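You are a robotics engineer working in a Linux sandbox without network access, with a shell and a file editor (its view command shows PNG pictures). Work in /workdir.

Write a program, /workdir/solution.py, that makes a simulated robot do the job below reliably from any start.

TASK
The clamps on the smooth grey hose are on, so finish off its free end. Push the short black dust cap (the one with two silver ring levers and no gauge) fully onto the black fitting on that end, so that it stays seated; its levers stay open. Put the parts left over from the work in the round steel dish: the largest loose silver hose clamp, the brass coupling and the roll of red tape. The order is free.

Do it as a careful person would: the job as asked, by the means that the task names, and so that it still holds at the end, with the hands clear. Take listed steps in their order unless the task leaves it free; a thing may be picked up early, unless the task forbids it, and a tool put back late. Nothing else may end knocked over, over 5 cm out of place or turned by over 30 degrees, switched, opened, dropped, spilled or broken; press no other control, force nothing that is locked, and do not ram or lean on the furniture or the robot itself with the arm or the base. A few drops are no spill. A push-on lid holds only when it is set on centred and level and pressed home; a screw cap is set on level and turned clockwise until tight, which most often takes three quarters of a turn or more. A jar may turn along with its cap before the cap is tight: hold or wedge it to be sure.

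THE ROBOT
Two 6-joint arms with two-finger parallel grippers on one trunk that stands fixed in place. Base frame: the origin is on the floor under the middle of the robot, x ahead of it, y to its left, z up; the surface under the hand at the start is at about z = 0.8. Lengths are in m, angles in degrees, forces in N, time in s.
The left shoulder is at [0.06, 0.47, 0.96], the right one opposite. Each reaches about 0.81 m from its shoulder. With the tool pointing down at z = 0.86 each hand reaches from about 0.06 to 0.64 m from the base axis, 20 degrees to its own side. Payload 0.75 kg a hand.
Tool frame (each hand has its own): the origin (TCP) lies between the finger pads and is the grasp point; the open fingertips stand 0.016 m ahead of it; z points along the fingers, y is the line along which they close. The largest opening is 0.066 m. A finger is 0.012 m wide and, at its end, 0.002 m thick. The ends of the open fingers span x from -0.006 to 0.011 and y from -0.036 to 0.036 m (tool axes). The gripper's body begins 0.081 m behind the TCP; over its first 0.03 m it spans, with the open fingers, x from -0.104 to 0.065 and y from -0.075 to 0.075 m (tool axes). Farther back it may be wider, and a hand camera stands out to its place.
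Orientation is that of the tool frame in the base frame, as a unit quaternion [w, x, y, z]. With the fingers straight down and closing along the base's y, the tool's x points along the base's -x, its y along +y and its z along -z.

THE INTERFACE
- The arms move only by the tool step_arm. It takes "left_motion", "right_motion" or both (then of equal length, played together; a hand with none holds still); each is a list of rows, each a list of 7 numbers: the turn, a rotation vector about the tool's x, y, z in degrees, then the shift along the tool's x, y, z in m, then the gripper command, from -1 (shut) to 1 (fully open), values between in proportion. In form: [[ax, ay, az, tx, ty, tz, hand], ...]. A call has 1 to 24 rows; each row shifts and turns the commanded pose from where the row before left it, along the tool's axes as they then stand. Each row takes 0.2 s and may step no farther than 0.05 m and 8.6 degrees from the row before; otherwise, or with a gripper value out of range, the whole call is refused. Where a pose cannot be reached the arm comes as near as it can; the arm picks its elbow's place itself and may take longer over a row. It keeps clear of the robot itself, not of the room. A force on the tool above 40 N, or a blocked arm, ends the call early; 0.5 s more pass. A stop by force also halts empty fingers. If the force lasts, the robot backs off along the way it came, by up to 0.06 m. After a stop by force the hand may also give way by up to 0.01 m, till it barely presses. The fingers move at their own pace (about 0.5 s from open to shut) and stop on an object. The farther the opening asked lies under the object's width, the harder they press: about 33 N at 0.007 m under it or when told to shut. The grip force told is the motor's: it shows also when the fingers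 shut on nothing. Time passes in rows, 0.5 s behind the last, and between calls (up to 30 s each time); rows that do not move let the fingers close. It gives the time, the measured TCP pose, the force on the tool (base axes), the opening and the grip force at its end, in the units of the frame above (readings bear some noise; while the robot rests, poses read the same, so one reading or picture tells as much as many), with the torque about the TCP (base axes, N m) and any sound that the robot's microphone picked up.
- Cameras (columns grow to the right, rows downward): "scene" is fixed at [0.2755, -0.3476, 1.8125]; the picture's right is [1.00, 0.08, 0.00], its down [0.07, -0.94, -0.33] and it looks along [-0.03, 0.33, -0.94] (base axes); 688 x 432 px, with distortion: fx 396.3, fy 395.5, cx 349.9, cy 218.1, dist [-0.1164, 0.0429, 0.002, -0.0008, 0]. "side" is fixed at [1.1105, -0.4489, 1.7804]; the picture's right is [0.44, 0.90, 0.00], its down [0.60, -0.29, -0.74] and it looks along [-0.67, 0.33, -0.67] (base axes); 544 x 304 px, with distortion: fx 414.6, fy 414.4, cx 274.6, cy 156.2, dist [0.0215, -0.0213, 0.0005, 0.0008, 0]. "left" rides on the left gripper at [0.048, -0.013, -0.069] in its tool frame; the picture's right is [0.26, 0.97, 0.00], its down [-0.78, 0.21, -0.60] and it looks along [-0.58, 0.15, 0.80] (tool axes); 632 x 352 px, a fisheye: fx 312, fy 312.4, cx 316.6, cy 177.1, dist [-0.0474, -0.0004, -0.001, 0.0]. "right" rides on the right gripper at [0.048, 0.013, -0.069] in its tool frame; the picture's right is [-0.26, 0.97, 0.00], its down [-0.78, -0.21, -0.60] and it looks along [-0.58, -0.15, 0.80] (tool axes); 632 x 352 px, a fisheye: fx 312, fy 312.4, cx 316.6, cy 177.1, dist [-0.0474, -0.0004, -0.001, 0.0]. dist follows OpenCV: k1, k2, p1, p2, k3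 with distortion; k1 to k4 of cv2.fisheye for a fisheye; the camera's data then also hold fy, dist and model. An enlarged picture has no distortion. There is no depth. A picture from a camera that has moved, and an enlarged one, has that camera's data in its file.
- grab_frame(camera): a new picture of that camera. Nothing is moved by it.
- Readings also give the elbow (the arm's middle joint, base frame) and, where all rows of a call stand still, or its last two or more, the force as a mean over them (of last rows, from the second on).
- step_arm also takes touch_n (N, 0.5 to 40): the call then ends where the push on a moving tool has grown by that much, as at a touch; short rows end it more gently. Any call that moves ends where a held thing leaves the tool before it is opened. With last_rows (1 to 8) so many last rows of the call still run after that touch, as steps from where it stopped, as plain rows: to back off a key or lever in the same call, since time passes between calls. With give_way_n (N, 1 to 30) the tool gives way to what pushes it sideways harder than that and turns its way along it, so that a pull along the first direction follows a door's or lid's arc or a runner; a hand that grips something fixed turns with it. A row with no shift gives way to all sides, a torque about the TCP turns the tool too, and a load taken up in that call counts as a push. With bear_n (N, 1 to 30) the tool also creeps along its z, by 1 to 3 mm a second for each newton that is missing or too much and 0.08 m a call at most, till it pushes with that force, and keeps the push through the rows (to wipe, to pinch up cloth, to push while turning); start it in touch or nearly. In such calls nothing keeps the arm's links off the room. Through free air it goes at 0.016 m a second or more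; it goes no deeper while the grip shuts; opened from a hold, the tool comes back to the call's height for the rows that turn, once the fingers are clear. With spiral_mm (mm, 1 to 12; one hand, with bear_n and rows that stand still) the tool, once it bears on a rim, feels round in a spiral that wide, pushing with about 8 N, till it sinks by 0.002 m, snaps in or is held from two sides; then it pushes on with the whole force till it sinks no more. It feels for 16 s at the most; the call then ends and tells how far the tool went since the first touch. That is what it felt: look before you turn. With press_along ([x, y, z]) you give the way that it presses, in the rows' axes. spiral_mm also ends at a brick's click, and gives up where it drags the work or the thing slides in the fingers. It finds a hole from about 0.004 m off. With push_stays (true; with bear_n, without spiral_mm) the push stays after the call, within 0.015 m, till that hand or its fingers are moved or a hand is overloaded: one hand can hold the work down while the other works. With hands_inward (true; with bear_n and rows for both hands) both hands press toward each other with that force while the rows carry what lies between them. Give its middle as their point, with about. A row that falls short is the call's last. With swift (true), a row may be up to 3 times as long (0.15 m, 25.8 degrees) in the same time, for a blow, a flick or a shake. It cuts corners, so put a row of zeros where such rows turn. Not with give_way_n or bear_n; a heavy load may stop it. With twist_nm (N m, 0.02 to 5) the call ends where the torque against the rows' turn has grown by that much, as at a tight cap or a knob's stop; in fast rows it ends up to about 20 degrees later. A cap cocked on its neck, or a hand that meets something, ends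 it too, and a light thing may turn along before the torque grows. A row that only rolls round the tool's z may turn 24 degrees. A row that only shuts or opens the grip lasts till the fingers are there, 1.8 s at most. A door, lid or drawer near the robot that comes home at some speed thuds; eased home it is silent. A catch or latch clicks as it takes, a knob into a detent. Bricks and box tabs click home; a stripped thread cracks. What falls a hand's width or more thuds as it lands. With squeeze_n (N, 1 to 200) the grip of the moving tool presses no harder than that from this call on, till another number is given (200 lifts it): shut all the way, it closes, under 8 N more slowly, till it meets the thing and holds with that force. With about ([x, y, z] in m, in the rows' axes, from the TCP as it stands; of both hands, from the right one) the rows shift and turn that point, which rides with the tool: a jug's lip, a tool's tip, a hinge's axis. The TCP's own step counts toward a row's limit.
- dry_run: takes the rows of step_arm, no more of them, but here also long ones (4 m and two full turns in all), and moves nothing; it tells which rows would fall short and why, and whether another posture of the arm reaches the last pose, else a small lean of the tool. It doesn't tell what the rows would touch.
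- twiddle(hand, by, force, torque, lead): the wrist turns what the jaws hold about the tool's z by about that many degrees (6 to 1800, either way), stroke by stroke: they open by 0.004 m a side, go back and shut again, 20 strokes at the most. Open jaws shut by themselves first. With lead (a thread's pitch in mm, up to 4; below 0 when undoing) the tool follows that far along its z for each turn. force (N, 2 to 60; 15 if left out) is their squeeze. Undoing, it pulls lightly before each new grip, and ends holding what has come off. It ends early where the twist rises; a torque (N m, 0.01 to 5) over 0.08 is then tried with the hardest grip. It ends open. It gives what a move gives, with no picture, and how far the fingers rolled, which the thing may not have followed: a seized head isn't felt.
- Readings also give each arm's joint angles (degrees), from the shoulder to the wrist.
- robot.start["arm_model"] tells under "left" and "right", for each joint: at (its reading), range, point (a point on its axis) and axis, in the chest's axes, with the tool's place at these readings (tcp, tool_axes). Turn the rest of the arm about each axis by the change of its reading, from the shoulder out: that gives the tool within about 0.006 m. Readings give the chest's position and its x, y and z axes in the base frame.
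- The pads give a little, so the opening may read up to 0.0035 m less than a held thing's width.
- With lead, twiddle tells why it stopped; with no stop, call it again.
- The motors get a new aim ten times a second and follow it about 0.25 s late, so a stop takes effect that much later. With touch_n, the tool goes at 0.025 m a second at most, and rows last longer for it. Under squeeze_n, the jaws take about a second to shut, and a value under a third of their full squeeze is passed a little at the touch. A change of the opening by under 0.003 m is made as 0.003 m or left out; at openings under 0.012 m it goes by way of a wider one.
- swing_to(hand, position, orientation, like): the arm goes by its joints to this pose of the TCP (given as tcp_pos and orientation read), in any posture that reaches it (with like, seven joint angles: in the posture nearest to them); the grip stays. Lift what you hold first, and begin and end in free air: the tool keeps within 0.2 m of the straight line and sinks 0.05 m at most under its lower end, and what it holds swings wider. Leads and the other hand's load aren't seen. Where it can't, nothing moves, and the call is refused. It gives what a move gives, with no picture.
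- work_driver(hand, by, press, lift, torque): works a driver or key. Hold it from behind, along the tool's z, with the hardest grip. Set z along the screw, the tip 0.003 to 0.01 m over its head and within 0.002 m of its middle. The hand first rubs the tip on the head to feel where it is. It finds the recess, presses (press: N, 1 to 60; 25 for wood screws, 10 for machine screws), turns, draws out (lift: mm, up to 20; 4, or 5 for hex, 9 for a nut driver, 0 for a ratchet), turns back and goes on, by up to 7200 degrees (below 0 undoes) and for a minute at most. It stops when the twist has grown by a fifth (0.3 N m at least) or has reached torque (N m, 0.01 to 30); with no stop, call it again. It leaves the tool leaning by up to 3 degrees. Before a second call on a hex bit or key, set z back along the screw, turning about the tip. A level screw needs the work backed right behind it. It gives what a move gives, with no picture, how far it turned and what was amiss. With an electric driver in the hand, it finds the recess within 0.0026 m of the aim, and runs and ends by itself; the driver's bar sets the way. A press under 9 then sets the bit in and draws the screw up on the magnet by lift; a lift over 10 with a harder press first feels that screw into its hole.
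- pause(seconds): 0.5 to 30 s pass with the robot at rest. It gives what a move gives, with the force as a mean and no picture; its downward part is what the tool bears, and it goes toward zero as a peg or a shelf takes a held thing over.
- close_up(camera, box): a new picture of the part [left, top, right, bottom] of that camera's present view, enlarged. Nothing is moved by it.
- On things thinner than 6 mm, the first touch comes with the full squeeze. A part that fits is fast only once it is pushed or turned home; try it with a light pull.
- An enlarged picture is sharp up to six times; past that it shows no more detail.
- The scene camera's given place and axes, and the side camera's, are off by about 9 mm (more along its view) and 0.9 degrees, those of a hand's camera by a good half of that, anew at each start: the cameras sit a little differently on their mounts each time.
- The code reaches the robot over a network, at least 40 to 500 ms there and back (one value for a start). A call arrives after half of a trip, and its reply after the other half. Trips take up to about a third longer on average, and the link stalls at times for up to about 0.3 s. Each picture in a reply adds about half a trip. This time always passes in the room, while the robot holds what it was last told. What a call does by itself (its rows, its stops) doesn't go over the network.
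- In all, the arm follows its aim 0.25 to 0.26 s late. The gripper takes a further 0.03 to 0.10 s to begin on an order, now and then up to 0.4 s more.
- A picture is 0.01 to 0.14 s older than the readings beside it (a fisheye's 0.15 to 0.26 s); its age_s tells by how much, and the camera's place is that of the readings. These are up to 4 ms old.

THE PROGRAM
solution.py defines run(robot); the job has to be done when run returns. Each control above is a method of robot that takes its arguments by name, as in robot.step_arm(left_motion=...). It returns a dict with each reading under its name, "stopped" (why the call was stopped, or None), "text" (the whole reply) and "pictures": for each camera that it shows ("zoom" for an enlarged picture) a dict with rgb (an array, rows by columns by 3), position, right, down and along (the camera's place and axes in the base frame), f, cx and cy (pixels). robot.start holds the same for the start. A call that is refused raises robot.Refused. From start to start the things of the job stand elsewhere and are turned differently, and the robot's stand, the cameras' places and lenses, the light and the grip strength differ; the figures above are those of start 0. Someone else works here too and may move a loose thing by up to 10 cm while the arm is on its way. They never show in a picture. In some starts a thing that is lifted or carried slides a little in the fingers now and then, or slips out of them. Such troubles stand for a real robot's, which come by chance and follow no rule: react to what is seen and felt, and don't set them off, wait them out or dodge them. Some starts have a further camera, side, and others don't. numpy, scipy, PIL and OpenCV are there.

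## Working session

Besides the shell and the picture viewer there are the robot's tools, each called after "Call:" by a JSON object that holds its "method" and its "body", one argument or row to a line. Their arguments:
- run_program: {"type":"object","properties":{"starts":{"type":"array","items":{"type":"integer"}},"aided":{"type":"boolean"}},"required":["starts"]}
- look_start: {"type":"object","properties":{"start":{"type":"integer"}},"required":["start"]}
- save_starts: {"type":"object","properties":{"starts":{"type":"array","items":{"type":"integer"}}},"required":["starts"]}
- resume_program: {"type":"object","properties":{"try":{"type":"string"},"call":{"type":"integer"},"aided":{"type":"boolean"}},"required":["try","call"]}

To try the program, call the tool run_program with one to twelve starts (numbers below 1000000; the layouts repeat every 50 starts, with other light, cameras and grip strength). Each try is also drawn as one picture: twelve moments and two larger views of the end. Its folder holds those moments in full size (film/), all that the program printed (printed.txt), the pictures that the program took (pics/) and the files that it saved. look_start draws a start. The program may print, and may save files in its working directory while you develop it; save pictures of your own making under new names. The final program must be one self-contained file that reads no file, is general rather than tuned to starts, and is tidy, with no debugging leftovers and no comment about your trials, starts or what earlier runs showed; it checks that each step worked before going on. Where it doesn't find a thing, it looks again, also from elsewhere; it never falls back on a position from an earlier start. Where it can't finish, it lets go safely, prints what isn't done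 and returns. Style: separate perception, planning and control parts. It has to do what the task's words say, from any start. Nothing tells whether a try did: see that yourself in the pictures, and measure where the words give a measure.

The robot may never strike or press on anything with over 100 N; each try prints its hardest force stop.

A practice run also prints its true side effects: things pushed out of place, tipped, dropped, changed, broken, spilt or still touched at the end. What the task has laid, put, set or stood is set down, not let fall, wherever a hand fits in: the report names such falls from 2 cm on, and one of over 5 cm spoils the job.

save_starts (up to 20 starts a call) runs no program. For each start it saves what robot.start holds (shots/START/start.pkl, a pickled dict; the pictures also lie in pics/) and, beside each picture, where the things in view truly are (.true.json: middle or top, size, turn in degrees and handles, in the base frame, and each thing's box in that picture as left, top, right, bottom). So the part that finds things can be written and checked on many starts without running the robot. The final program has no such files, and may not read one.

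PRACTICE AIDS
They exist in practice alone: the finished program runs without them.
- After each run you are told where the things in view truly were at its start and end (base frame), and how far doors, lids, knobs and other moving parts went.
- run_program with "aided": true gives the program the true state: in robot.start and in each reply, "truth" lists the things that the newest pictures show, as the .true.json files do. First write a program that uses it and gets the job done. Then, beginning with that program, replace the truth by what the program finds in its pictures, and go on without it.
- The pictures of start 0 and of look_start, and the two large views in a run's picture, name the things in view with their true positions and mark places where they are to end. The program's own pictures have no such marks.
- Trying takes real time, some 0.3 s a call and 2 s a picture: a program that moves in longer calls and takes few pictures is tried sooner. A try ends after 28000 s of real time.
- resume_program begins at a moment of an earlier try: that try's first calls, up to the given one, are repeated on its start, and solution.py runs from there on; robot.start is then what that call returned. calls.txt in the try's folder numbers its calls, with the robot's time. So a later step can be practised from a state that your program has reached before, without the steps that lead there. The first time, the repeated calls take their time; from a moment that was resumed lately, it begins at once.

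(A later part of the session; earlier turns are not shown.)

```bash
cd /workdir && cat src/45_linkage.py src/46_plan.py src/50_control.py
```

```text
# ---------------------------------------------------------------------------
# Planning: how an arm's joints carry its hand
# ---------------------------------------------------------------------------

class Linkage:
    """The six turning joints of an arm; angles in degrees."""

    TURNING = [0, 1, 3, 4, 5, 6]
    STIFFNESS = np.array([2.6, 2.5, 3.0, 1.8, 1.8, 0.26])  # N m a degree

    def __init__(self, model, chest):
        self.rest = np.array(model["at"])[self.TURNING]
        self.limits = np.array(model["range"])[self.TURNING]
        self.points = chest(model["point"])[self.TURNING]
        self.axes = unit(np.array(model["axis"])[self.TURNING]) @ chest.R.T
        self.tool = chest @ Pose(model["tcp"], Rotation.from_matrix(np.transpose(model["tool_axes"])).as_matrix())

    def forward(self, joints):
        """The tool's pose and its Jacobian."""
        link, axes, points = Pose(), [], []
        for point, axis, angle in zip(self.points, self.axes, joints - self.rest):
            axes.append(link.R @ axis)
            points.append(link(point))
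            link = link @ Pose().turned(turn(axis, angle), point)
        tool = link @ self.tool
        return tool, np.column_stack([np.cross(axes, tool.p - points), axes]).T

    def inverse(self, goal, joints):
        for _ in range(20):
            tool, jacobian = self.forward(joints)
            error = np.r_[goal.p - tool.p, Rotation.from_matrix(goal.R @ tool.R.T).as_rotvec()]
            joints = joints + np.degrees(np.linalg.solve(jacobian.T @ jacobian + 1e-6 * np.eye(6), jacobian.T @ error))
        return joints

    def strain(self, joints, pose, aim):
        """How far each joint's aim lies beyond its reading."""
        return self.inverse(self.forward(joints)[0] @ pose.inv() @ aim, joints) - joints

    def strained(self, joints, pose, strain):
        """The aim that strains the joints so."""
        return pose @ self.forward(joints)[0].inv() @ self.forward(joints + strain)[0]

    def strain_for(self, joints, force, lever):
        """The strain that bears a force at a point which lies by the lever from the TCP."""
        return self.forward(joints)[1].T @ np.r_[force, np.cross(lever, force)] / self.STIFFNESS


# ---------------------------------------------------------------------------
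# Planning: holds, and places to set things down
# ---------------------------------------------------------------------------

REACH = 0.572  # from shoulder to wrist, with something to spare
DISH_FLOOR = 0.0135
SLOTS = {COUPLING: mm(36, 6, 0), CLAMP: mm(-3, -35, 0), TAPE: mm(-20, 20, 0)}  # from the dish's middle


def wrist(hand):
    return hand((0, 0, -0.2))


def stretch(arm, hand):
    return float(np.linalg.norm(wrist(hand) - arm.shoulder))


def lean(hand):
    return angle_between(hand.R[:, 2], -UP)


def homeward(arm, point):
    """The bearing from a point to the arm's shoulder."""
    return bearing(arm.shoulder - point) % 360


def twist(arm, hand):
    """How far the camera's side is turned away from the shoulder."""
    return wrap(bearing(turn_onto(hand.R[:, 2], -UP) @ hand.R[:, 0]) - homeward(arm, wrist(hand)))


def effort(arm, hand):
    """How awkward a pose is for the arm; infinite beyond its reach."""
    far, turned = stretch(arm, hand), abs(twist(arm, hand))
    return np.inf if far > REACH or turned > 135 else turned / 60 + max(far - 0.55, 0) / 0.015


def within_reach(arm, hand):
    """The pose, drawn toward the shoulder as far as the arm needs it."""
    return hand.shifted(heading(homeward(arm, wrist(hand))) * max(stretch(arm, hand) - REACH - 0.01, 0) * 1.05)


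def backed(hand, distance):
    return hand @ Pose((0, 0, -distance))


def swing(arm, start, goal, share):
    """A pose between two others, turning the way round that the wrist can go."""
    sides = [homeward(arm, wrist(hand)) + twist(arm, hand) for hand in (start, goal)]
    upright = hand_pose(start.p + share * (goal.p - start.p), sides[0] + share * (sides[1] - sides[0]))
    return upright.turned(turn_onto(-UP, start.R[:, 2] + share * (goal.R[:, 2] - start.R[:, 2])))


def parked(arm):
    return hand_pose((0.29, 0.5 * arm.side, 1.03), 180)


def lookout(arm, point, back=0.05, height=0.14):
    """A pose from which the hand's camera sees a place on the bench."""
    side = homeward(arm, point)
    p = np.r_[point[:2], BENCH + height] + back * heading(side)
    poses = [hand_pose(p, side, pitch) for pitch in range(0, 25, 4)]
    return within_reach(arm, next((hand for hand in poses if stretch(arm, hand) < REACH), poses[-1]))


def hand_points(opening):
    """The hand's outermost points, in the tool frame."""
    half = opening / 2 / MM
    fingers = [(x, half + 2 + 0.42 * (17 - z), z) for z in (17, 8, -2, -12, -22, -32, -42)
               for x in (-3.2 - 0.34 * (17 - z), 1.8, 6.8 + 0.2 * (17 - z))]
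    body = [(64, 30, -56), (64, 0, -56), (28, 75, -81), (-28, 75, -81), (-111, 30, -96)]
    return np.array([(x, s * y, z) for x, y, z in fingers + body for s in (1, -1)]) * MM


def footprints(places):
    """The upright cylinders (x, y, radius, top) that cover things at their poses."""
    return np.concatenate([np.zeros((0, 4))] + [kind.cylinders(pose) for kind, pose in places.items()])


def clearance(points, cylinders):
    """How far a set of points keeps from upright cylinders; sets may be stacked."""
    if not len(cylinders):
        return np.ones(points.shape[:-2])
    beside = apart(points[..., None, :2], cylinders[:, :2]) - cylinders[:, 2]
    return np.maximum(beside, points[..., 2:] - cylinders[:, 3]).min((-1, -2))


def footprint_gap(own, cylinders):
    """How far a footprint keeps from upright cylinders; footprints may be stacked."""
    if not len(cylinders):
        return np.ones(own.shape[:-2])
    return (apart(own[..., None, :2], cylinders[:, :2]) - own[..., 2:3] - cylinders[:, 2]).min((-1, -2))


@dataclass
class Grip:
    """Hand poses in a thing's frame; the opening to come with, and the widths that a good hold reads."""

    holds: list
    opening: float
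    widths: tuple


def bench_grip(places, opening, widths, gap, rolls=(0,)):
    """Holds at these (point, camera side), with the finger tips a gap above the bench; in mm."""
    tips = np.array([(x, y, 17) for x in (-3.2, 6.8) for y in (-opening / 2, opening / 2)]) * MM
    holds = []
    for (point, side), pitch, roll in product(places, range(-24, 25, 8), rolls):
        hand = hand_pose(mm(*point), side, pitch, roll)
        holds.append(hand @ Pose((-1.8 * MM, 0, (gap * MM - hand(tips)[:, 2].min()) / hand.R[2, 2])))
    return Grip(holds, opening * MM, mm(*widths))


def cap_grip(leans):
    """Holds on the closed end, behind the levers, at these (camera side, pitch)."""
    holds = [Pose(R=turn((1, 0, 0), roll)) @ hand_pose(mm(-33, 0, 6 + abs(roll) / 8), side, pitch)
             for side, pitch in leans for roll in (0, 8, -8)]
    return Grip(holds, 0.056, mm(31, 41))


GRIPS = {
    TAPE: bench_grip([(24 * heading(side + s * 90) + 12 * UP, side) for side in range(0, 360, 20) for s in (1, -1)],
                     34, (9, 23), 4),
    COUPLING: bench_grip([((0, 0, 13.5), side) for side in (0, 180)], 50, (19, 38), 3, (0, 10, -10)),
    CLAMP: bench_grip([((0, 0, 6), side + offset) for side in (0, 180) for offset in range(-20, 41, 10)],
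                      58, (32, 48), 1.5),
    CAP: cap_grip(product((0, 180), range(-24, 25, 8))),
}
HANDOVER_GRIP = cap_grip([(0, 18), (0, 25)])


def hold_cost(arm, hand, opening, obstacles):
    """How poor a hold is, by the arm's effort, the hand's lean and the room round it; infinite where it won't do."""
    cost = effort(arm, hand) + lean(hand) / 10
    room = clearance(hand(hand_points(opening)), obstacles) if np.isfinite(cost) else 1.0
    return cost + max(0.012 - room, 0) / 0.0015 if room > -0.003 else np.inf


def plan_holds(arm, grip, pose, obstacles):
    """Those of a grip's holds that this arm can take on a thing at this pose, the best first."""
    costs = [hold_cost(arm, pose @ hold, grip.opening, obstacles) for hold in grip.holds]
    return [grip.holds[i] for i in np.argsort(costs) if np.isfinite(costs[i])]


def resting(kind, held, tilt):
    """The hand that sets a held thing on the level at the origin, with the thing tilted by this rotation."""
    pose = Pose(R=tilt) @ kind.rest
    dip = max(r * MM * np.hypot(*tilt[2, :2]) - tilt[2, :2] @ mm(x, y) for x, y, r, _ in kind.footprint)
    return (pose @ held.inv()).shifted(dip * UP)


def plan_drop(arm, load, dish, contents):
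    """The hand pose that sets a leftover on the dish's floor near its slot, clear of the wall and the contents."""
    level = load.held.inv()
    tilt = turn(np.cross(level.R[:, 2], -UP), max(lean(level) - 10, 0))
    present = footprints(contents)
    reserved = footprints({**contents, TAPE: Pose(SLOTS[TAPE])} if TAPE not in (load.kind, *contents) else contents)
    spots = np.array([(x, y, 0) for x, y in product(np.arange(-42, 43, 2), repeat=2) if np.hypot(x, y) < 43]) * MM
    best, least = None, np.inf
    for yaw in range(0, 360, 10):
        hand = Pose((0, 0, BENCH + DISH_FLOOR), turn(UP, yaw)) @ resting(load.kind, load.held, tilt)
        own = load.kind.cylinders(hand @ load.held) + np.c_[spots, spots[:, 2]][:, None]
        points = hand(hand_points(load.width + 0.008)) + spots[:, None]
        height = points[..., 2] - BENCH
        wall = np.maximum(0.059 + 0.34 * height - apart(points, np.zeros(3)), height - 0.044).min(1)
        rim = (0.063 - apart(own[..., :2], np.zeros(2)) - own[..., 2]).min(1)
        wants = ((wall, 9, 2.0), (rim, 4, 1.5), (clearance(points, present), 4, 1.5), (footprint_gap(own, reserved), 5, 1))
        costs = sum(weight * np.maximum(wanted - room / MM, 0) for room, wanted, weight in wants)
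        costs += apart(spots + (hand @ load.held).p, SLOTS[load.kind]) / 0.004
        goal = hand.shifted(dish.p - BENCH * UP + spots[costs.argmin()])
        if costs.min() + effort(arm, goal) < least:
            best, least = goal, costs.min() + effort(arm, goal)
    return best


def free_spots(bench, obstacles):
    """Places clear of the obstacles on the stretch of bench that these footprints span, and how good they are."""
    rims = np.concatenate([ball(np.array([x, y, 0]), radius) for x, y, radius, _ in bench])
    hull = cv2.convexHull(np.float32(rims[:, :2]))
    grid = product(*(np.arange(low, high, 0.012) for low, high in zip(rims.min(0), rims.max(0)[:2])))
    spots = np.array([(x, y, BENCH) for x, y in grid])
    inside = np.array([cv2.pointPolygonTest(hull, (x, y), True) for x, y, _ in spots])
    room = clearance(spots[:, None], obstacles)
    free = (inside > 0.015) & (room > 0.035)
    return spots[free], (np.minimum(room, 0.06) + 2 * np.minimum(inside, 0.035))[free]


def plan_relay(giver, taker, kind, pose, grip, bench, obstacles):
    """The giver's hold on a thing, and the pose to set it down in so that the taker can get it with its grip."""
    own, (spots, merit) = GRIPS[kind], free_spots(bench, obstacles)
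    merit -= np.maximum(np.maximum(apart(spots, giver.shoulder), apart(spots, taker.shoulder)), 0.55)
    holds = plan_holds(giver, own, pose, obstacles)
    for spot in spots[np.argsort(-merit)[:80]]:
        places = [Pose(spot, turn(UP, homeward(giver, spot) - homeward(giver, pose.p) + bearing(pose.R[:, 0]) + yaw))
                  @ kind.rest for yaw in (0, 30, -30, 60, -60, 90, -90)]
        places = [there for there in places if footprint_gap(kind.cylinders(there), obstacles) > 0.012]
        options = [(hold_cost(giver, there @ hold, own.opening, obstacles) + 4 * rank / len(holds), hold, there)
                   for there in places for rank, hold in enumerate(holds)]
        for cost, hold, there in sorted(options, key=lambda option: option[0])[:5]:
            beyond = there.shifted(-0.015 * heading(homeward(taker, spot)))
            if cost < 10 and plan_holds(taker, grip, beyond, obstacles):
                return hold, there
    return None


# ---------------------------------------------------------------------------
# Planning: the cap and the hose
# ---------------------------------------------------------------------------

SEAT_DEPTH = 0.023
MEETING = frame((0.38, -0.10, 0.94), heading(-62) - 0.15 * UP)
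HOSE_HOLD = hand_pose(mm(-44, 0, 10), 180, -10, -12)
HOSE_GRIP = Grip([HOSE_HOLD], 0.055, mm(19, 25))


def end_on(cap):
    """The hold from behind on the cap's closed end, one finger above it and one below."""
    axis = cap.R[:, 0]
    return frame(cap(mm(-31, 0, 0)), np.cross(UP, axis), axis)


def facing(plug, gap):
    """The cap's pose with its mouth this far before the plug's tip."""
    return frame(plug((gap, 0, 0)), -plug.R[:, 0])


def laying_flat(arm, goal):
    """Poses by which the hand comes from pointing down to pointing outward, within the arm's own plane."""
    out = heading(bearing(goal.p - arm.shoulder))
    upright = hand_pose(arm.shoulder + 0.40 * out + 0.04 * UP, bearing(out) + 90)
    return upright, Pose(arm.shoulder + 0.53 * out + 0.02 * UP, turn(np.cross(out, UP), 82) @ upright.R)


def plan_draw(pusher, hand, plug):
    """Hand poses that lift the hose's end and bend it round, as little as lets the pushing arm seat the cap."""
    side = bearing(plug.R[:, 0]) + 180
    for length in np.arange(0.085, 0.151, 0.005):
        way = length * heading(side + 136 + 150 * max(length - 0.115, 0))
        stages = ((0.05, 0.035, 0, 3, -12), (0.52, 0.04, -10, 15, -5), (1, 0.04, -20, 28, 0), (1, 0.04, -20, 17, 0))
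        path = [hand_pose(hand.p + share * way + lift * UP, side + yaw, pitch, roll)
                for share, lift, yaw, pitch, roll in stages]
        lifted = path[-1] @ hand_pose(HOSE_HOLD.p, 180, -6).inv()
        if stretch(pusher, end_on(facing(lifted, -SEAT_DEPTH))) < REACH:
            break
    return path


# ---------------------------------------------------------------------------
# Control: the arms and cameras
# ---------------------------------------------------------------------------

FULL_OPENING = 0.066


class Mishap(Exception):
    """A step did not work out."""


@dataclass
class Load:
    """What a hand holds: its pose in the tool frame, its width, and the hand poses that it was brought by."""

    kind: Kind
    held: Pose
    width: float
    trail: list


class Arm:
    """What is known of one arm: its readings, the pose that it was last told, its load and where its camera sits."""

    def __init__(self, name, start):
        self.name = name
        self.side = 1 if name == "left" else -1
        chest = Pose(start["chest position"], np.transpose(start["chest axes"]))
        self.linkage = Linkage(start["arm_model"][name], chest)
        self.shoulder = chest((0.06, 0.47 * self.side, 0))
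        self.opening, self.load = FULL_OPENING, None
        self.read(start)
        self.aim = self.pose
        self.mount = self.pose.inv() @ View(start["pictures"][name]).pose
        self.mount_error = Pose()

    def read(self, reply):
        w, x, y, z = reply[self.name + "_orientation"]
        self.pose = Pose(reply[self.name + "_tcp_pos"], Rotation.from_quat([x, y, z, w]).as_matrix())
        self.width = reply[self.name + "_gripper_width"]
        self.force = float(np.linalg.norm(reply[self.name + "_ft_force"]))
        self.joints = np.array(reply[self.name + "_joint angles"])[Linkage.TURNING]

    def strain(self):
        return self.linkage.strain(self.joints, self.pose, self.aim)

    def has(self, kind):
        return self.load is not None and self.load.kind is kind

    def carried(self):
        return self.pose @ self.load.held

    def fingers(self):
        return [(part, self.pose) for part in fingers_model(self.width)]

    def row(self, a, b):
        step = (a.inv() @ b).vector()
        return [*np.degrees(step[3:]).tolist(), *step[:3].tolist(), 2 * self.opening / FULL_OPENING - 1]


def shares(start, goal, pace):
    """Even shares of a way, in steps of at most the pace and of what a row may turn."""
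    distance, angle = start.gap_to(goal)
    count = max(1, int(np.ceil(max(distance / pace, angle / 8.0))))
    return np.arange(1, count + 1) / count


def eased(start, goal):
    """A few small steps to the goal, and a rest there."""
    count = max(3, len(shares(start, goal, 0.015)))
    return [start.toward(goal, (i + 1) / count) for i in range(count)] + [goal] * 2


class Rig:
    """The robot's arms, cameras and microphone, in the base frame."""

    def __init__(self, robot):
        self.robot = robot
        self.left, self.right = Arm("left", robot.start), Arm("right", robot.start)
        self.arms = {"left": self.left, "right": self.right}
        self.sounds = []

    def other(self, arm):
        return self.left if arm is self.right else self.right

    def ask(self, control, **arguments):
        try:
            reply = getattr(self.robot, control)(**arguments)
        except self.robot.Refused as refusal:
            raise Mishap(f"{control} was refused: {refusal}") from refusal
        self.sounds += re.findall("[a-z]+", str(reply.get("heard", "")))
        if "left_tcp_pos" in reply:
            for arm in self.arms.values():
                arm.read(reply)
        return reply

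    def play(self, paths, **options):
        """Plays a list of poses for each of the arms given; tells why the robot stopped, if it did."""
        count = max(len(path) for path in paths.values())
        for first in range(0, count, 24):
            motions, ends = {}, {}
            for arm, path in paths.items():
                poses = [arm.aim] + (path + path[-1:] * count)[first:min(first + 24, count)]
                motions[arm.name + "_motion"] = [arm.row(a, b) for a, b in zip(poses, poses[1:])]
                ends[arm] = poses[-1]
            reply = self.ask("step_arm", **motions, **options)
            short = reply["stopped"] or "out of reach" in reply["text"]
            for arm in paths:
                arm.aim = arm.pose if short else ends[arm]
            if short:
                return reply["stopped"]
        return None

    def follow(self, paths, **options):
        """Plays paths that nothing should stop, and checks that the hands still have their loads."""
        stopped = self.play(paths, **options)
        for arm in self.arms.values():
            if arm.load and arm.width < 0.5 * arm.load.width:
                name, arm.load = arm.load.kind.name, None
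                raise Mishap(f"the {name} slipped out of the {arm.name} hand")
        if stopped:
            raise Mishap(stopped)

    def move(self, arm, *goals, pace=0.035):
        starts = (arm.aim, *goals)
        self.follow({arm: [a.toward(b, share) for a, b in zip(starts, goals) for share in shares(a, b, pace)]})

    def travel(self, goals):
        """Takes arms through free air to their goals, minding which way the wrists turn."""
        paths = {}
        for arm, goal in goals.items():
            marks = [swing(arm, arm.aim, goal, share) for share in (0, 0.5, 1)]
            count = 2 * max(len(shares(a, b, 0.035)) for a, b in zip(marks, marks[1:])) + 1
            paths[arm] = [swing(arm, arm.aim, goal, (i + 1) / count) for i in range(count)]
        self.follow(paths)

    def lead(self, arm, goal, within=0.002, tries=5):
        """Leads the soft arm on, by what it still lacks, until it reads the goal."""
        for attempt in range(tries):
            distance, angle = arm.pose.gap_to(goal)
            resting_on_something = attempt and arm.aim.p[2] < arm.pose.p[2] - 0.012
            if (distance < within and angle < 1.5) or resting_on_something:
                return
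            step = arm.pose.toward(goal, 1.0 if attempt == 0 or distance > 0.005 else 0.7)
            aim = Pose(arm.aim.p + step.p - arm.pose.p, step.R @ arm.pose.R.T @ arm.aim.R)
            ahead, turned = goal.gap_to(aim)
            self.move(arm, goal.toward(aim, min(1.0, 0.035 / (ahead + 1e-9), 8 / (turned + 1e-9))), pace=0.012)

    def set_opening(self, arm, opening):
        if opening != arm.opening:
            arm.opening = float(opening)
            self.follow({arm: [arm.aim] * 3})

    def corrected(self, view, camera):
        """Corrects a view's pose for how a hand's camera really sits."""
        if camera in self.arms:
            arm = self.arms[camera]
            view.pose = arm.pose @ arm.mount_error.inv() @ arm.pose.inv() @ view.pose
        return view

    def lens(self, camera):
        """The camera's whole view as it stands now, without a new picture."""
        view = View(self.robot.start["pictures"][camera])
        if camera in self.arms:
            view.pose = self.arms[camera].pose @ self.arms[camera].mount
        return self.corrected(view, camera)

    def fixed_cameras(self):
        return [camera for camera in ("scene", "side") if camera in self.robot.start["pictures"]]

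    def picture(self, camera):
        return self.corrected(View(self.ask("grab_frame", camera=camera)["pictures"][camera]), camera)

    def close_up(self, camera, points):
        """An enlargement of the square round these points, moved to lie within the camera's picture."""
        lens = self.lens(camera)
        size = np.array([lens.width, lens.height])
        pixels = np.clip(lens.project(points), 0, size)
        low, high = pixels.min(0), pixels.max(0)
        half = int(np.clip((high - low).max() / 2, 30, size.min() // 2))
        u, v = np.clip(np.round((low + high) / 2), half, size - half).astype(int).tolist()
        reply = self.ask("close_up", camera=camera, box=[u - half, v - half, u + half, v + half])
        return self.corrected(View(reply["pictures"]["zoom"]), camera)
```

```bash
cd /workdir && cat src/55_sight.py src/60_handling.py src/90_main.py
```

```text
# ---------------------------------------------------------------------------
# Control: looking, and keeping track of where things lie
# ---------------------------------------------------------------------------

class Sight:
    """Takes pictures and keeps the last seen pose of each thing on the bench."""

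    TILES = [((0.16, y, BENCH), (0.68, y + 0.46, BENCH)) for y in (-0.46, -0.21, 0.04)]

    def __init__(self, rig):
        self.rig = rig
        self.places = {}

    def calibrate(self, arm):
        """Finds how the hand's camera sits, by the fingers in its picture."""
        view = self.rig.picture(arm.name)
        fitter = Fitter(fingers_model(arm.width), EdgeImage(view, grey_plane(view)), arm.pose,
                        (4, 3, 4.5, 0.5, 0.5, 0.5))
        seen, score = fitter.solve(8)
        if score > 0.2:
            arm.mount_error = arm.mount_error @ arm.pose.inv() @ seen

    def possible(self, kind, points):
        """Whether the thing, still to be dealt with, may be at these points."""
        left, right = (apart(points, arm.shoulder) for arm in (self.rig.left, self.rig.right))
        if kind is FITTING:
            return right < 0.58
        outside = apart(points, self.places[DISH].p) > 0.07 if kind is not DISH and DISH in self.places else True
        return (np.minimum(left, right) < 0.7) & outside

    def search(self, tops, kinds):
        """Enters the best match of each kind in these top views; gives the kinds not found."""
        for kind in kinds:
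            pose, score = max((top.find(kind.looks, partial(self.possible, kind)) for top in tops), key=lambda f: f[1])
            self.places.pop(kind, None)
            if score >= kind.least_match:
                self.places[kind] = pose @ kind.rest
        return [kind for kind in kinds if kind not in self.places]

    def survey(self, camera, kinds):
        """Searches the whole bench with a fixed camera."""
        tops = [TopView(self.rig.close_up(camera, list(product(*zip(low, high)))), low, high)
                for low, high in self.TILES]
        return self.search(tops, kinds)

    def top_view(self, arm, middle, radius):
        hidden = [(pose @ part.pose)(part.corners) for part, pose in arm.fingers()
                  if isinstance(part, Prism) and part.weight]
        return TopView(self.rig.picture(arm.name), middle - radius, middle + radius, hidden)

    def spot(self, arm, kind):
        """Finds a thing with a hand's camera near where it was last seen, and its neighbours with it."""
        last = self.places[kind]
        top = self.top_view(arm, last.p, 0.22)

        def near(other, radius):
            pose, score = top.find(other.looks, lambda points: self.possible(other, points)
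                                   & (apart(points, self.places[other].p) < radius))
            return pose @ other.rest if score >= other.least_match else None

        found = near(kind, 0.15)
        if found is None:
            raise Mishap(f"the {kind.name} is not where it was seen")
        shift = (found.p - last.p) * (1, 1, 0) * (apart(found.p, last.p) < 0.045)
        for other in (CAP, *LEFTOVERS):
            if other is not kind and other in self.places and apart(self.places[other].p, found.p) < 0.2:
                self.places[other] = near(other, 0.12) or self.places[other].shifted(shift)
        self.places[kind] = found

    def match(self, arm, kind, parts, guess, spreads, others, least):
        """The pose of a model near a guess, from an enlarged picture."""
        others = arm.fingers() + [(part, pose) for other, pose in others for part in other.parts]
        for widening in (1, 2):
            spreads = widening * np.array(spreads, float)
            points = guess(Outline(parts, guess, self.rig.lens(arm.name), others).points)[::5]
            if len(points) < 5:
                break
            margin = ball(np.zeros(3), (4 + 1.5 * spreads[:3].max()) * MM)
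            view = self.rig.close_up(arm.name, np.concatenate(points[:, None] + margin))
            fitter = Fitter(parts, EdgeImage(view, kind.plane(view)), guess, spreads, others)
            pose, score = fitter.solve(blur=max(1.0, spreads[:3].max() / 6))
            if score >= least:
                return pose
        raise Mishap(f"the {arm.name} hand lost sight of the {kind.name}")

    def fit(self, arm, kind, guess, spreads, others=()):
        return self.match(arm, kind, kind.parts, guess, spreads, others, kind.least_fit)

    def fit_held(self, arm, holder, guess, spreads, others=()):
        """The pose of the other hand's load, fitted together with that hand's fingers."""
        kind = holder.load.kind
        parts = kind.parts + placed(fingers_model(holder.width), holder.load.held.inv())
        return self.match(arm, kind, parts, guess, spreads, others, 0.7 * kind.least_fit)

    def refit_load(self, arm, spreads, others=()):
        """Looks how the load has slid and turned in the fingers; the spreads are in the tool's axes."""
        load = arm.load
        moved = self.match(arm, load.kind, placed(load.kind.parts, load.held), arm.pose, spreads, others,
                           load.kind.least_fit)
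        load.held = arm.pose.inv() @ moved @ load.held

    def obstacles(self, but):
        return footprints({kind: pose for kind, pose in self.places.items() if kind is not but})


# ---------------------------------------------------------------------------
# Control: taking things and setting them down
# ---------------------------------------------------------------------------

CARRY_HEIGHT = BENCH + 0.115


class Handler:
    """Finds loose things, takes them off the bench and sets them down."""

    def __init__(self, rig, sight):
        self.rig, self.sight = rig, sight
        self.contents = {}
        self.vacated = []

    def rise(self, arm):
        """Draws the hand back along its fingers, and up to where it may travel."""
        if arm.pose.p[2] < CARRY_HEIGHT - 0.02:
            clear = backed(arm.aim, 0.045)
            high = clear.shifted(max(CARRY_HEIGHT - clear.p[2], 0) * UP)
            self.rig.move(arm, within_reach(arm, clear), within_reach(arm, high), pace=0.018)

    def park(self, *arms):
        away = [arm for arm in arms if arm.aim.gap_to(parked(arm))[0] > 0.03]
        for arm in away:
            self.rise(arm)
        if away:
            self.rig.travel({arm: parked(arm) for arm in away})

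    def look_round(self, wanted, optional=()):
        """Surveys the bench; what is wanted and not seen is looked for again from elsewhere."""
        rig, sight = self.rig, self.sight
        self.park(*(arm for arm in rig.arms.values() if not arm.has(CAP)))
        missing = [kind for kind in KINDS if kind in (*wanted, *optional) and not rig.left.has(kind)]
        for camera in rig.fixed_cameras():
            missing = [kind for kind in sight.survey(camera, missing) if kind in wanted] if missing else []
        for arm, y in product(rig.arms.values(), (0.28, 0.08)):
            if missing and not arm.load:
                middle = np.array([0.4, y * arm.side, BENCH])
                rig.set_opening(arm, FULL_OPENING)
                rig.travel({arm: lookout(arm, middle, 0.09, 0.26)})
                missing = sight.search([sight.top_view(arm, middle, 0.3)], missing)
                self.park(arm)

    def inspect(self, arm, kind):
        """Goes and looks where exactly a thing lies."""
        if kind not in self.sight.places:
            raise Mishap(f"the {kind.name} was not found")
        self.rise(arm)
        self.rig.set_opening(arm, FULL_OPENING)
        point = self.sight.places[kind].p
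        # The hose ends beside a wall, so the hand keeps back from there.
        goal = lookout(arm, point + mm(0, 10, 0), 0.12) if kind is FITTING else lookout(arm, point)
        self.rig.travel({arm: goal})
        self.sight.spot(arm, kind)

    def holds(self, arm, kind, grip):
        return plan_holds(arm, grip, self.sight.places[kind], self.sight.obstacles(but=kind))

    def close_on(self, arm, kind, grip, hold):
        """Comes down on a thing in stages, looking at each, and shuts the fingers on it."""
        pose = self.sight.places[kind]
        for attempt in range(3):
            for height, spread, tilt in ((0.03, 8, 4), (0.01, 3, 2), (0.0, 3, 2)):
                pose = self.sight.fit(arm, kind, pose, (spread,) * 3 + (tilt, tilt, kind.yaw_spread * tilt / 4))
                self.rig.lead(arm, backed(pose @ hold, height or 0.0007 * attempt))
            self.rig.set_opening(arm, 0)
            if grip.widths[0] < arm.width < grip.widths[1]:
                break
            self.rig.set_opening(arm, grip.opening)
        else:
            raise Mishap(f"the {arm.name} hand missed the {kind.name}")
        held = arm.pose.inv() @ pose
        arm.load = Load(kind, held.shifted((0, -held(hold.p)[1], 0)), arm.width, [arm.pose])

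    def take(self, arm, kind, grip, hold):
        self.rig.set_opening(arm, grip.opening)
        self.rig.travel({arm: within_reach(arm, backed(self.sight.places[kind] @ hold, 0.065))})
        self.close_on(arm, kind, grip, hold)
        self.vacated.append(kind.cylinders(self.sight.places.pop(kind)))
        self.rise(arm)

    def let_go(self, arm, wider):
        width, arm.load = arm.load.width, None
        self.rig.set_opening(arm, min(width + wider, FULL_OPENING))

    def lower(self, arm, goal):
        """Lowers the load until it rests; tells whether that is at the goal."""
        self.rig.travel({arm: within_reach(arm, goal.shifted(0.065 * UP))})
        for height in (0.03, 0.012, 0.0):
            self.rig.lead(arm, goal.shifted(height * UP), 0.0025, 3)
            if arm.pose.p[2] > goal.p[2] + height + 0.008:
                return False
        return True

    def leave(self, arm, wider):
        """Lets the load go and draws back; gives the pose that it was left in."""
        pose = arm.carried()
        self.let_go(arm, wider)
        self.rise(arm)
        return pose

    def put_on_bench(self, arm, goal):
        kind = arm.load.kind
        if not self.lower(arm, goal):
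            raise Mishap(f"something is under the {kind.name}")
        pose = self.leave(arm, 0.014)
        self.sight.places[kind] = frame(np.r_[pose.p[:2], BENCH], pose.R[:, 0] * (1, 1, 0)) @ kind.rest

    def put_back(self, arm):
        """Sets the load down where it was taken."""
        self.rise(arm)
        self.lower(arm, arm.load.trail[0])
        self.leave(arm, 0.014)

    def fetch(self, arm, kind, grip):
        """Gets a thing into this hand; where it lies badly for that, the other hand first sets it elsewhere."""
        sight, helper = self.sight, self.rig.other(arm)
        if kind not in sight.places:
            raise Mishap(f"the {kind.name} was not found")
        for _ in range(4):
            worker = arm if self.holds(arm, kind, grip) or not self.holds(helper, kind, GRIPS[kind]) else helper
            self.park(self.rig.other(worker))
            self.inspect(worker, kind)
            holds = self.holds(arm, kind, grip) if worker is arm else None
            if holds:
                return self.take(arm, kind, grip, holds[0])
            bench = np.concatenate([sight.obstacles(but=FITTING), *self.vacated])
            relay = plan_relay(worker, arm, kind, sight.places[kind], grip, bench, sight.obstacles(but=kind))
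            if relay:
                self.take(worker, kind, GRIPS[kind], relay[0])
                self.put_on_bench(worker, (relay[1] @ worker.load.held.inv()).shifted(-0.002 * UP))
        raise Mishap(f"the {kind.name} is out of reach")

    def find_dish(self, arm):
        """Goes to the dish and looks where that stands now."""
        sight = self.sight
        for _ in range(3):
            if DISH in sight.places:
                self.rig.travel({arm: lookout(arm, sight.places[DISH].p, 0.025, 0.14)})
                load = [(arm.load.kind, arm.carried())] if arm.load else []
                with suppress(Mishap):
                    sight.places[DISH] = sight.fit(arm, DISH, sight.places[DISH], (18, 18, 6, 2, 2, 1), others=load)
                    return sight.places[DISH]
            self.look_round([DISH])
        raise Mishap("the dish was not found")

    def look_in_dish(self, kinds):
        """Looks whether and where these leftovers lie in the dish."""
        arm = self.rig.left
        self.rig.set_opening(arm, FULL_OPENING)
        middle = self.find_dish(arm).p * (1, 1, 0)
        for kind in kinds:
            spread = 6 if kind in self.contents else 20
            guess = self.contents.pop(kind, Pose((0, 0, BENCH + DISH_FLOOR))).shifted(middle)
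            others = [(other, pose.shifted(middle)) for other, pose in self.contents.items()]
            with suppress(Mishap):
                pose = self.sight.fit(arm, kind, guess, (spread, spread, 3, 3, 3, 2 * spread), others=others)
                if apart(pose.p, middle) < 0.06:
                    self.contents[kind] = pose.shifted(-middle)

    def stow(self, kind):
        """Puts a leftover in the dish."""
        arm = self.rig.left
        if kind in self.sight.places:
            self.fetch(arm, kind, GRIPS[kind])
            dish = self.find_dish(arm)
            goal = plan_drop(arm, arm.load, dish, self.contents)
            if goal is None:
                raise Mishap("the dish is out of reach")
            self.lower(arm, goal)
            self.contents[kind] = self.leave(arm, 0.01).shifted(-dish.p * (1, 1, 0))
        self.look_in_dish([kind])
        if kind not in self.contents:
            raise Mishap(f"the {kind.name} is not seen in the dish")


# ---------------------------------------------------------------------------
# The job
# ---------------------------------------------------------------------------

class Job:
    """Runs the steps, tries again after a mishap and reports what is left undone."""

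    PASSES, ATTEMPTS = 2, 3

    def __init__(self, robot):
        self.rig = Rig(robot)
        self.sight = Sight(self.rig)
        self.handler = Handler(self.rig, self.sight)
        self.capper = Capper(self.rig, self.sight, self.handler)

    def undone(self):
        leftovers = [kind for kind in LEFTOVERS if kind not in self.handler.contents]
        return leftovers if self.capper.done() else leftovers + [CAP]

    def persist(self, step, *arguments):
        """Runs a step of tidying up, once more where it is stopped."""
        for _ in range(2):
            with suppress(Mishap):
                return step(*arguments)

    def empty_hands(self, keep_cap):
        left, right = self.rig.left, self.rig.right
        self.persist(self.capper.withdraw)
        for arm in (right, left):
            if arm is left and arm.has(CAP):
                if not keep_cap:
                    self.persist(self.capper.put_cap_down)
            elif arm.load:
                self.persist(self.handler.put_back, arm)

    def attempt(self, kind, look):
        """One try at a leftover or the cap; tells whether it worked."""
        try:
            if look:
                needed = [kind, FITTING] if kind is CAP else [kind]
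                unknown = [fixture for fixture in (DISH, FITTING) if fixture not in self.sight.places]
                self.handler.look_round(needed + unknown, self.undone())
            if kind is CAP:
                self.capper.fit_cap()
            else:
                self.handler.stow(kind)
            return True
        except Mishap as mishap:
            print(f"While dealing with the {kind.name}: {mishap}.")
            self.empty_hands(keep_cap=True)
            return False

    def do(self):
        for arm in self.rig.arms.values():
            self.persist(self.sight.calibrate, arm)
        look = True
        for _ in range(self.PASSES):
            for kind in self.undone():
                for _ in range(self.ATTEMPTS):
                    look = not self.attempt(kind, look or kind not in self.sight.places and not self.rig.left.load)
                    if not look:
                        break
            self.empty_hands(keep_cap=False)
            self.persist(self.handler.park, self.rig.right)
            self.persist(self.handler.look_in_dish, list(self.handler.contents))
            look = True
            if not self.undone():
                break
        self.persist(self.handler.park, self.rig.left, self.rig.right)
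        for kind in self.undone():
            print("Not done: the", kind.name, "is not seated on the fitting." if kind is CAP else "is not seen in the dish.")


def run(robot):
    Job(robot).do()
```

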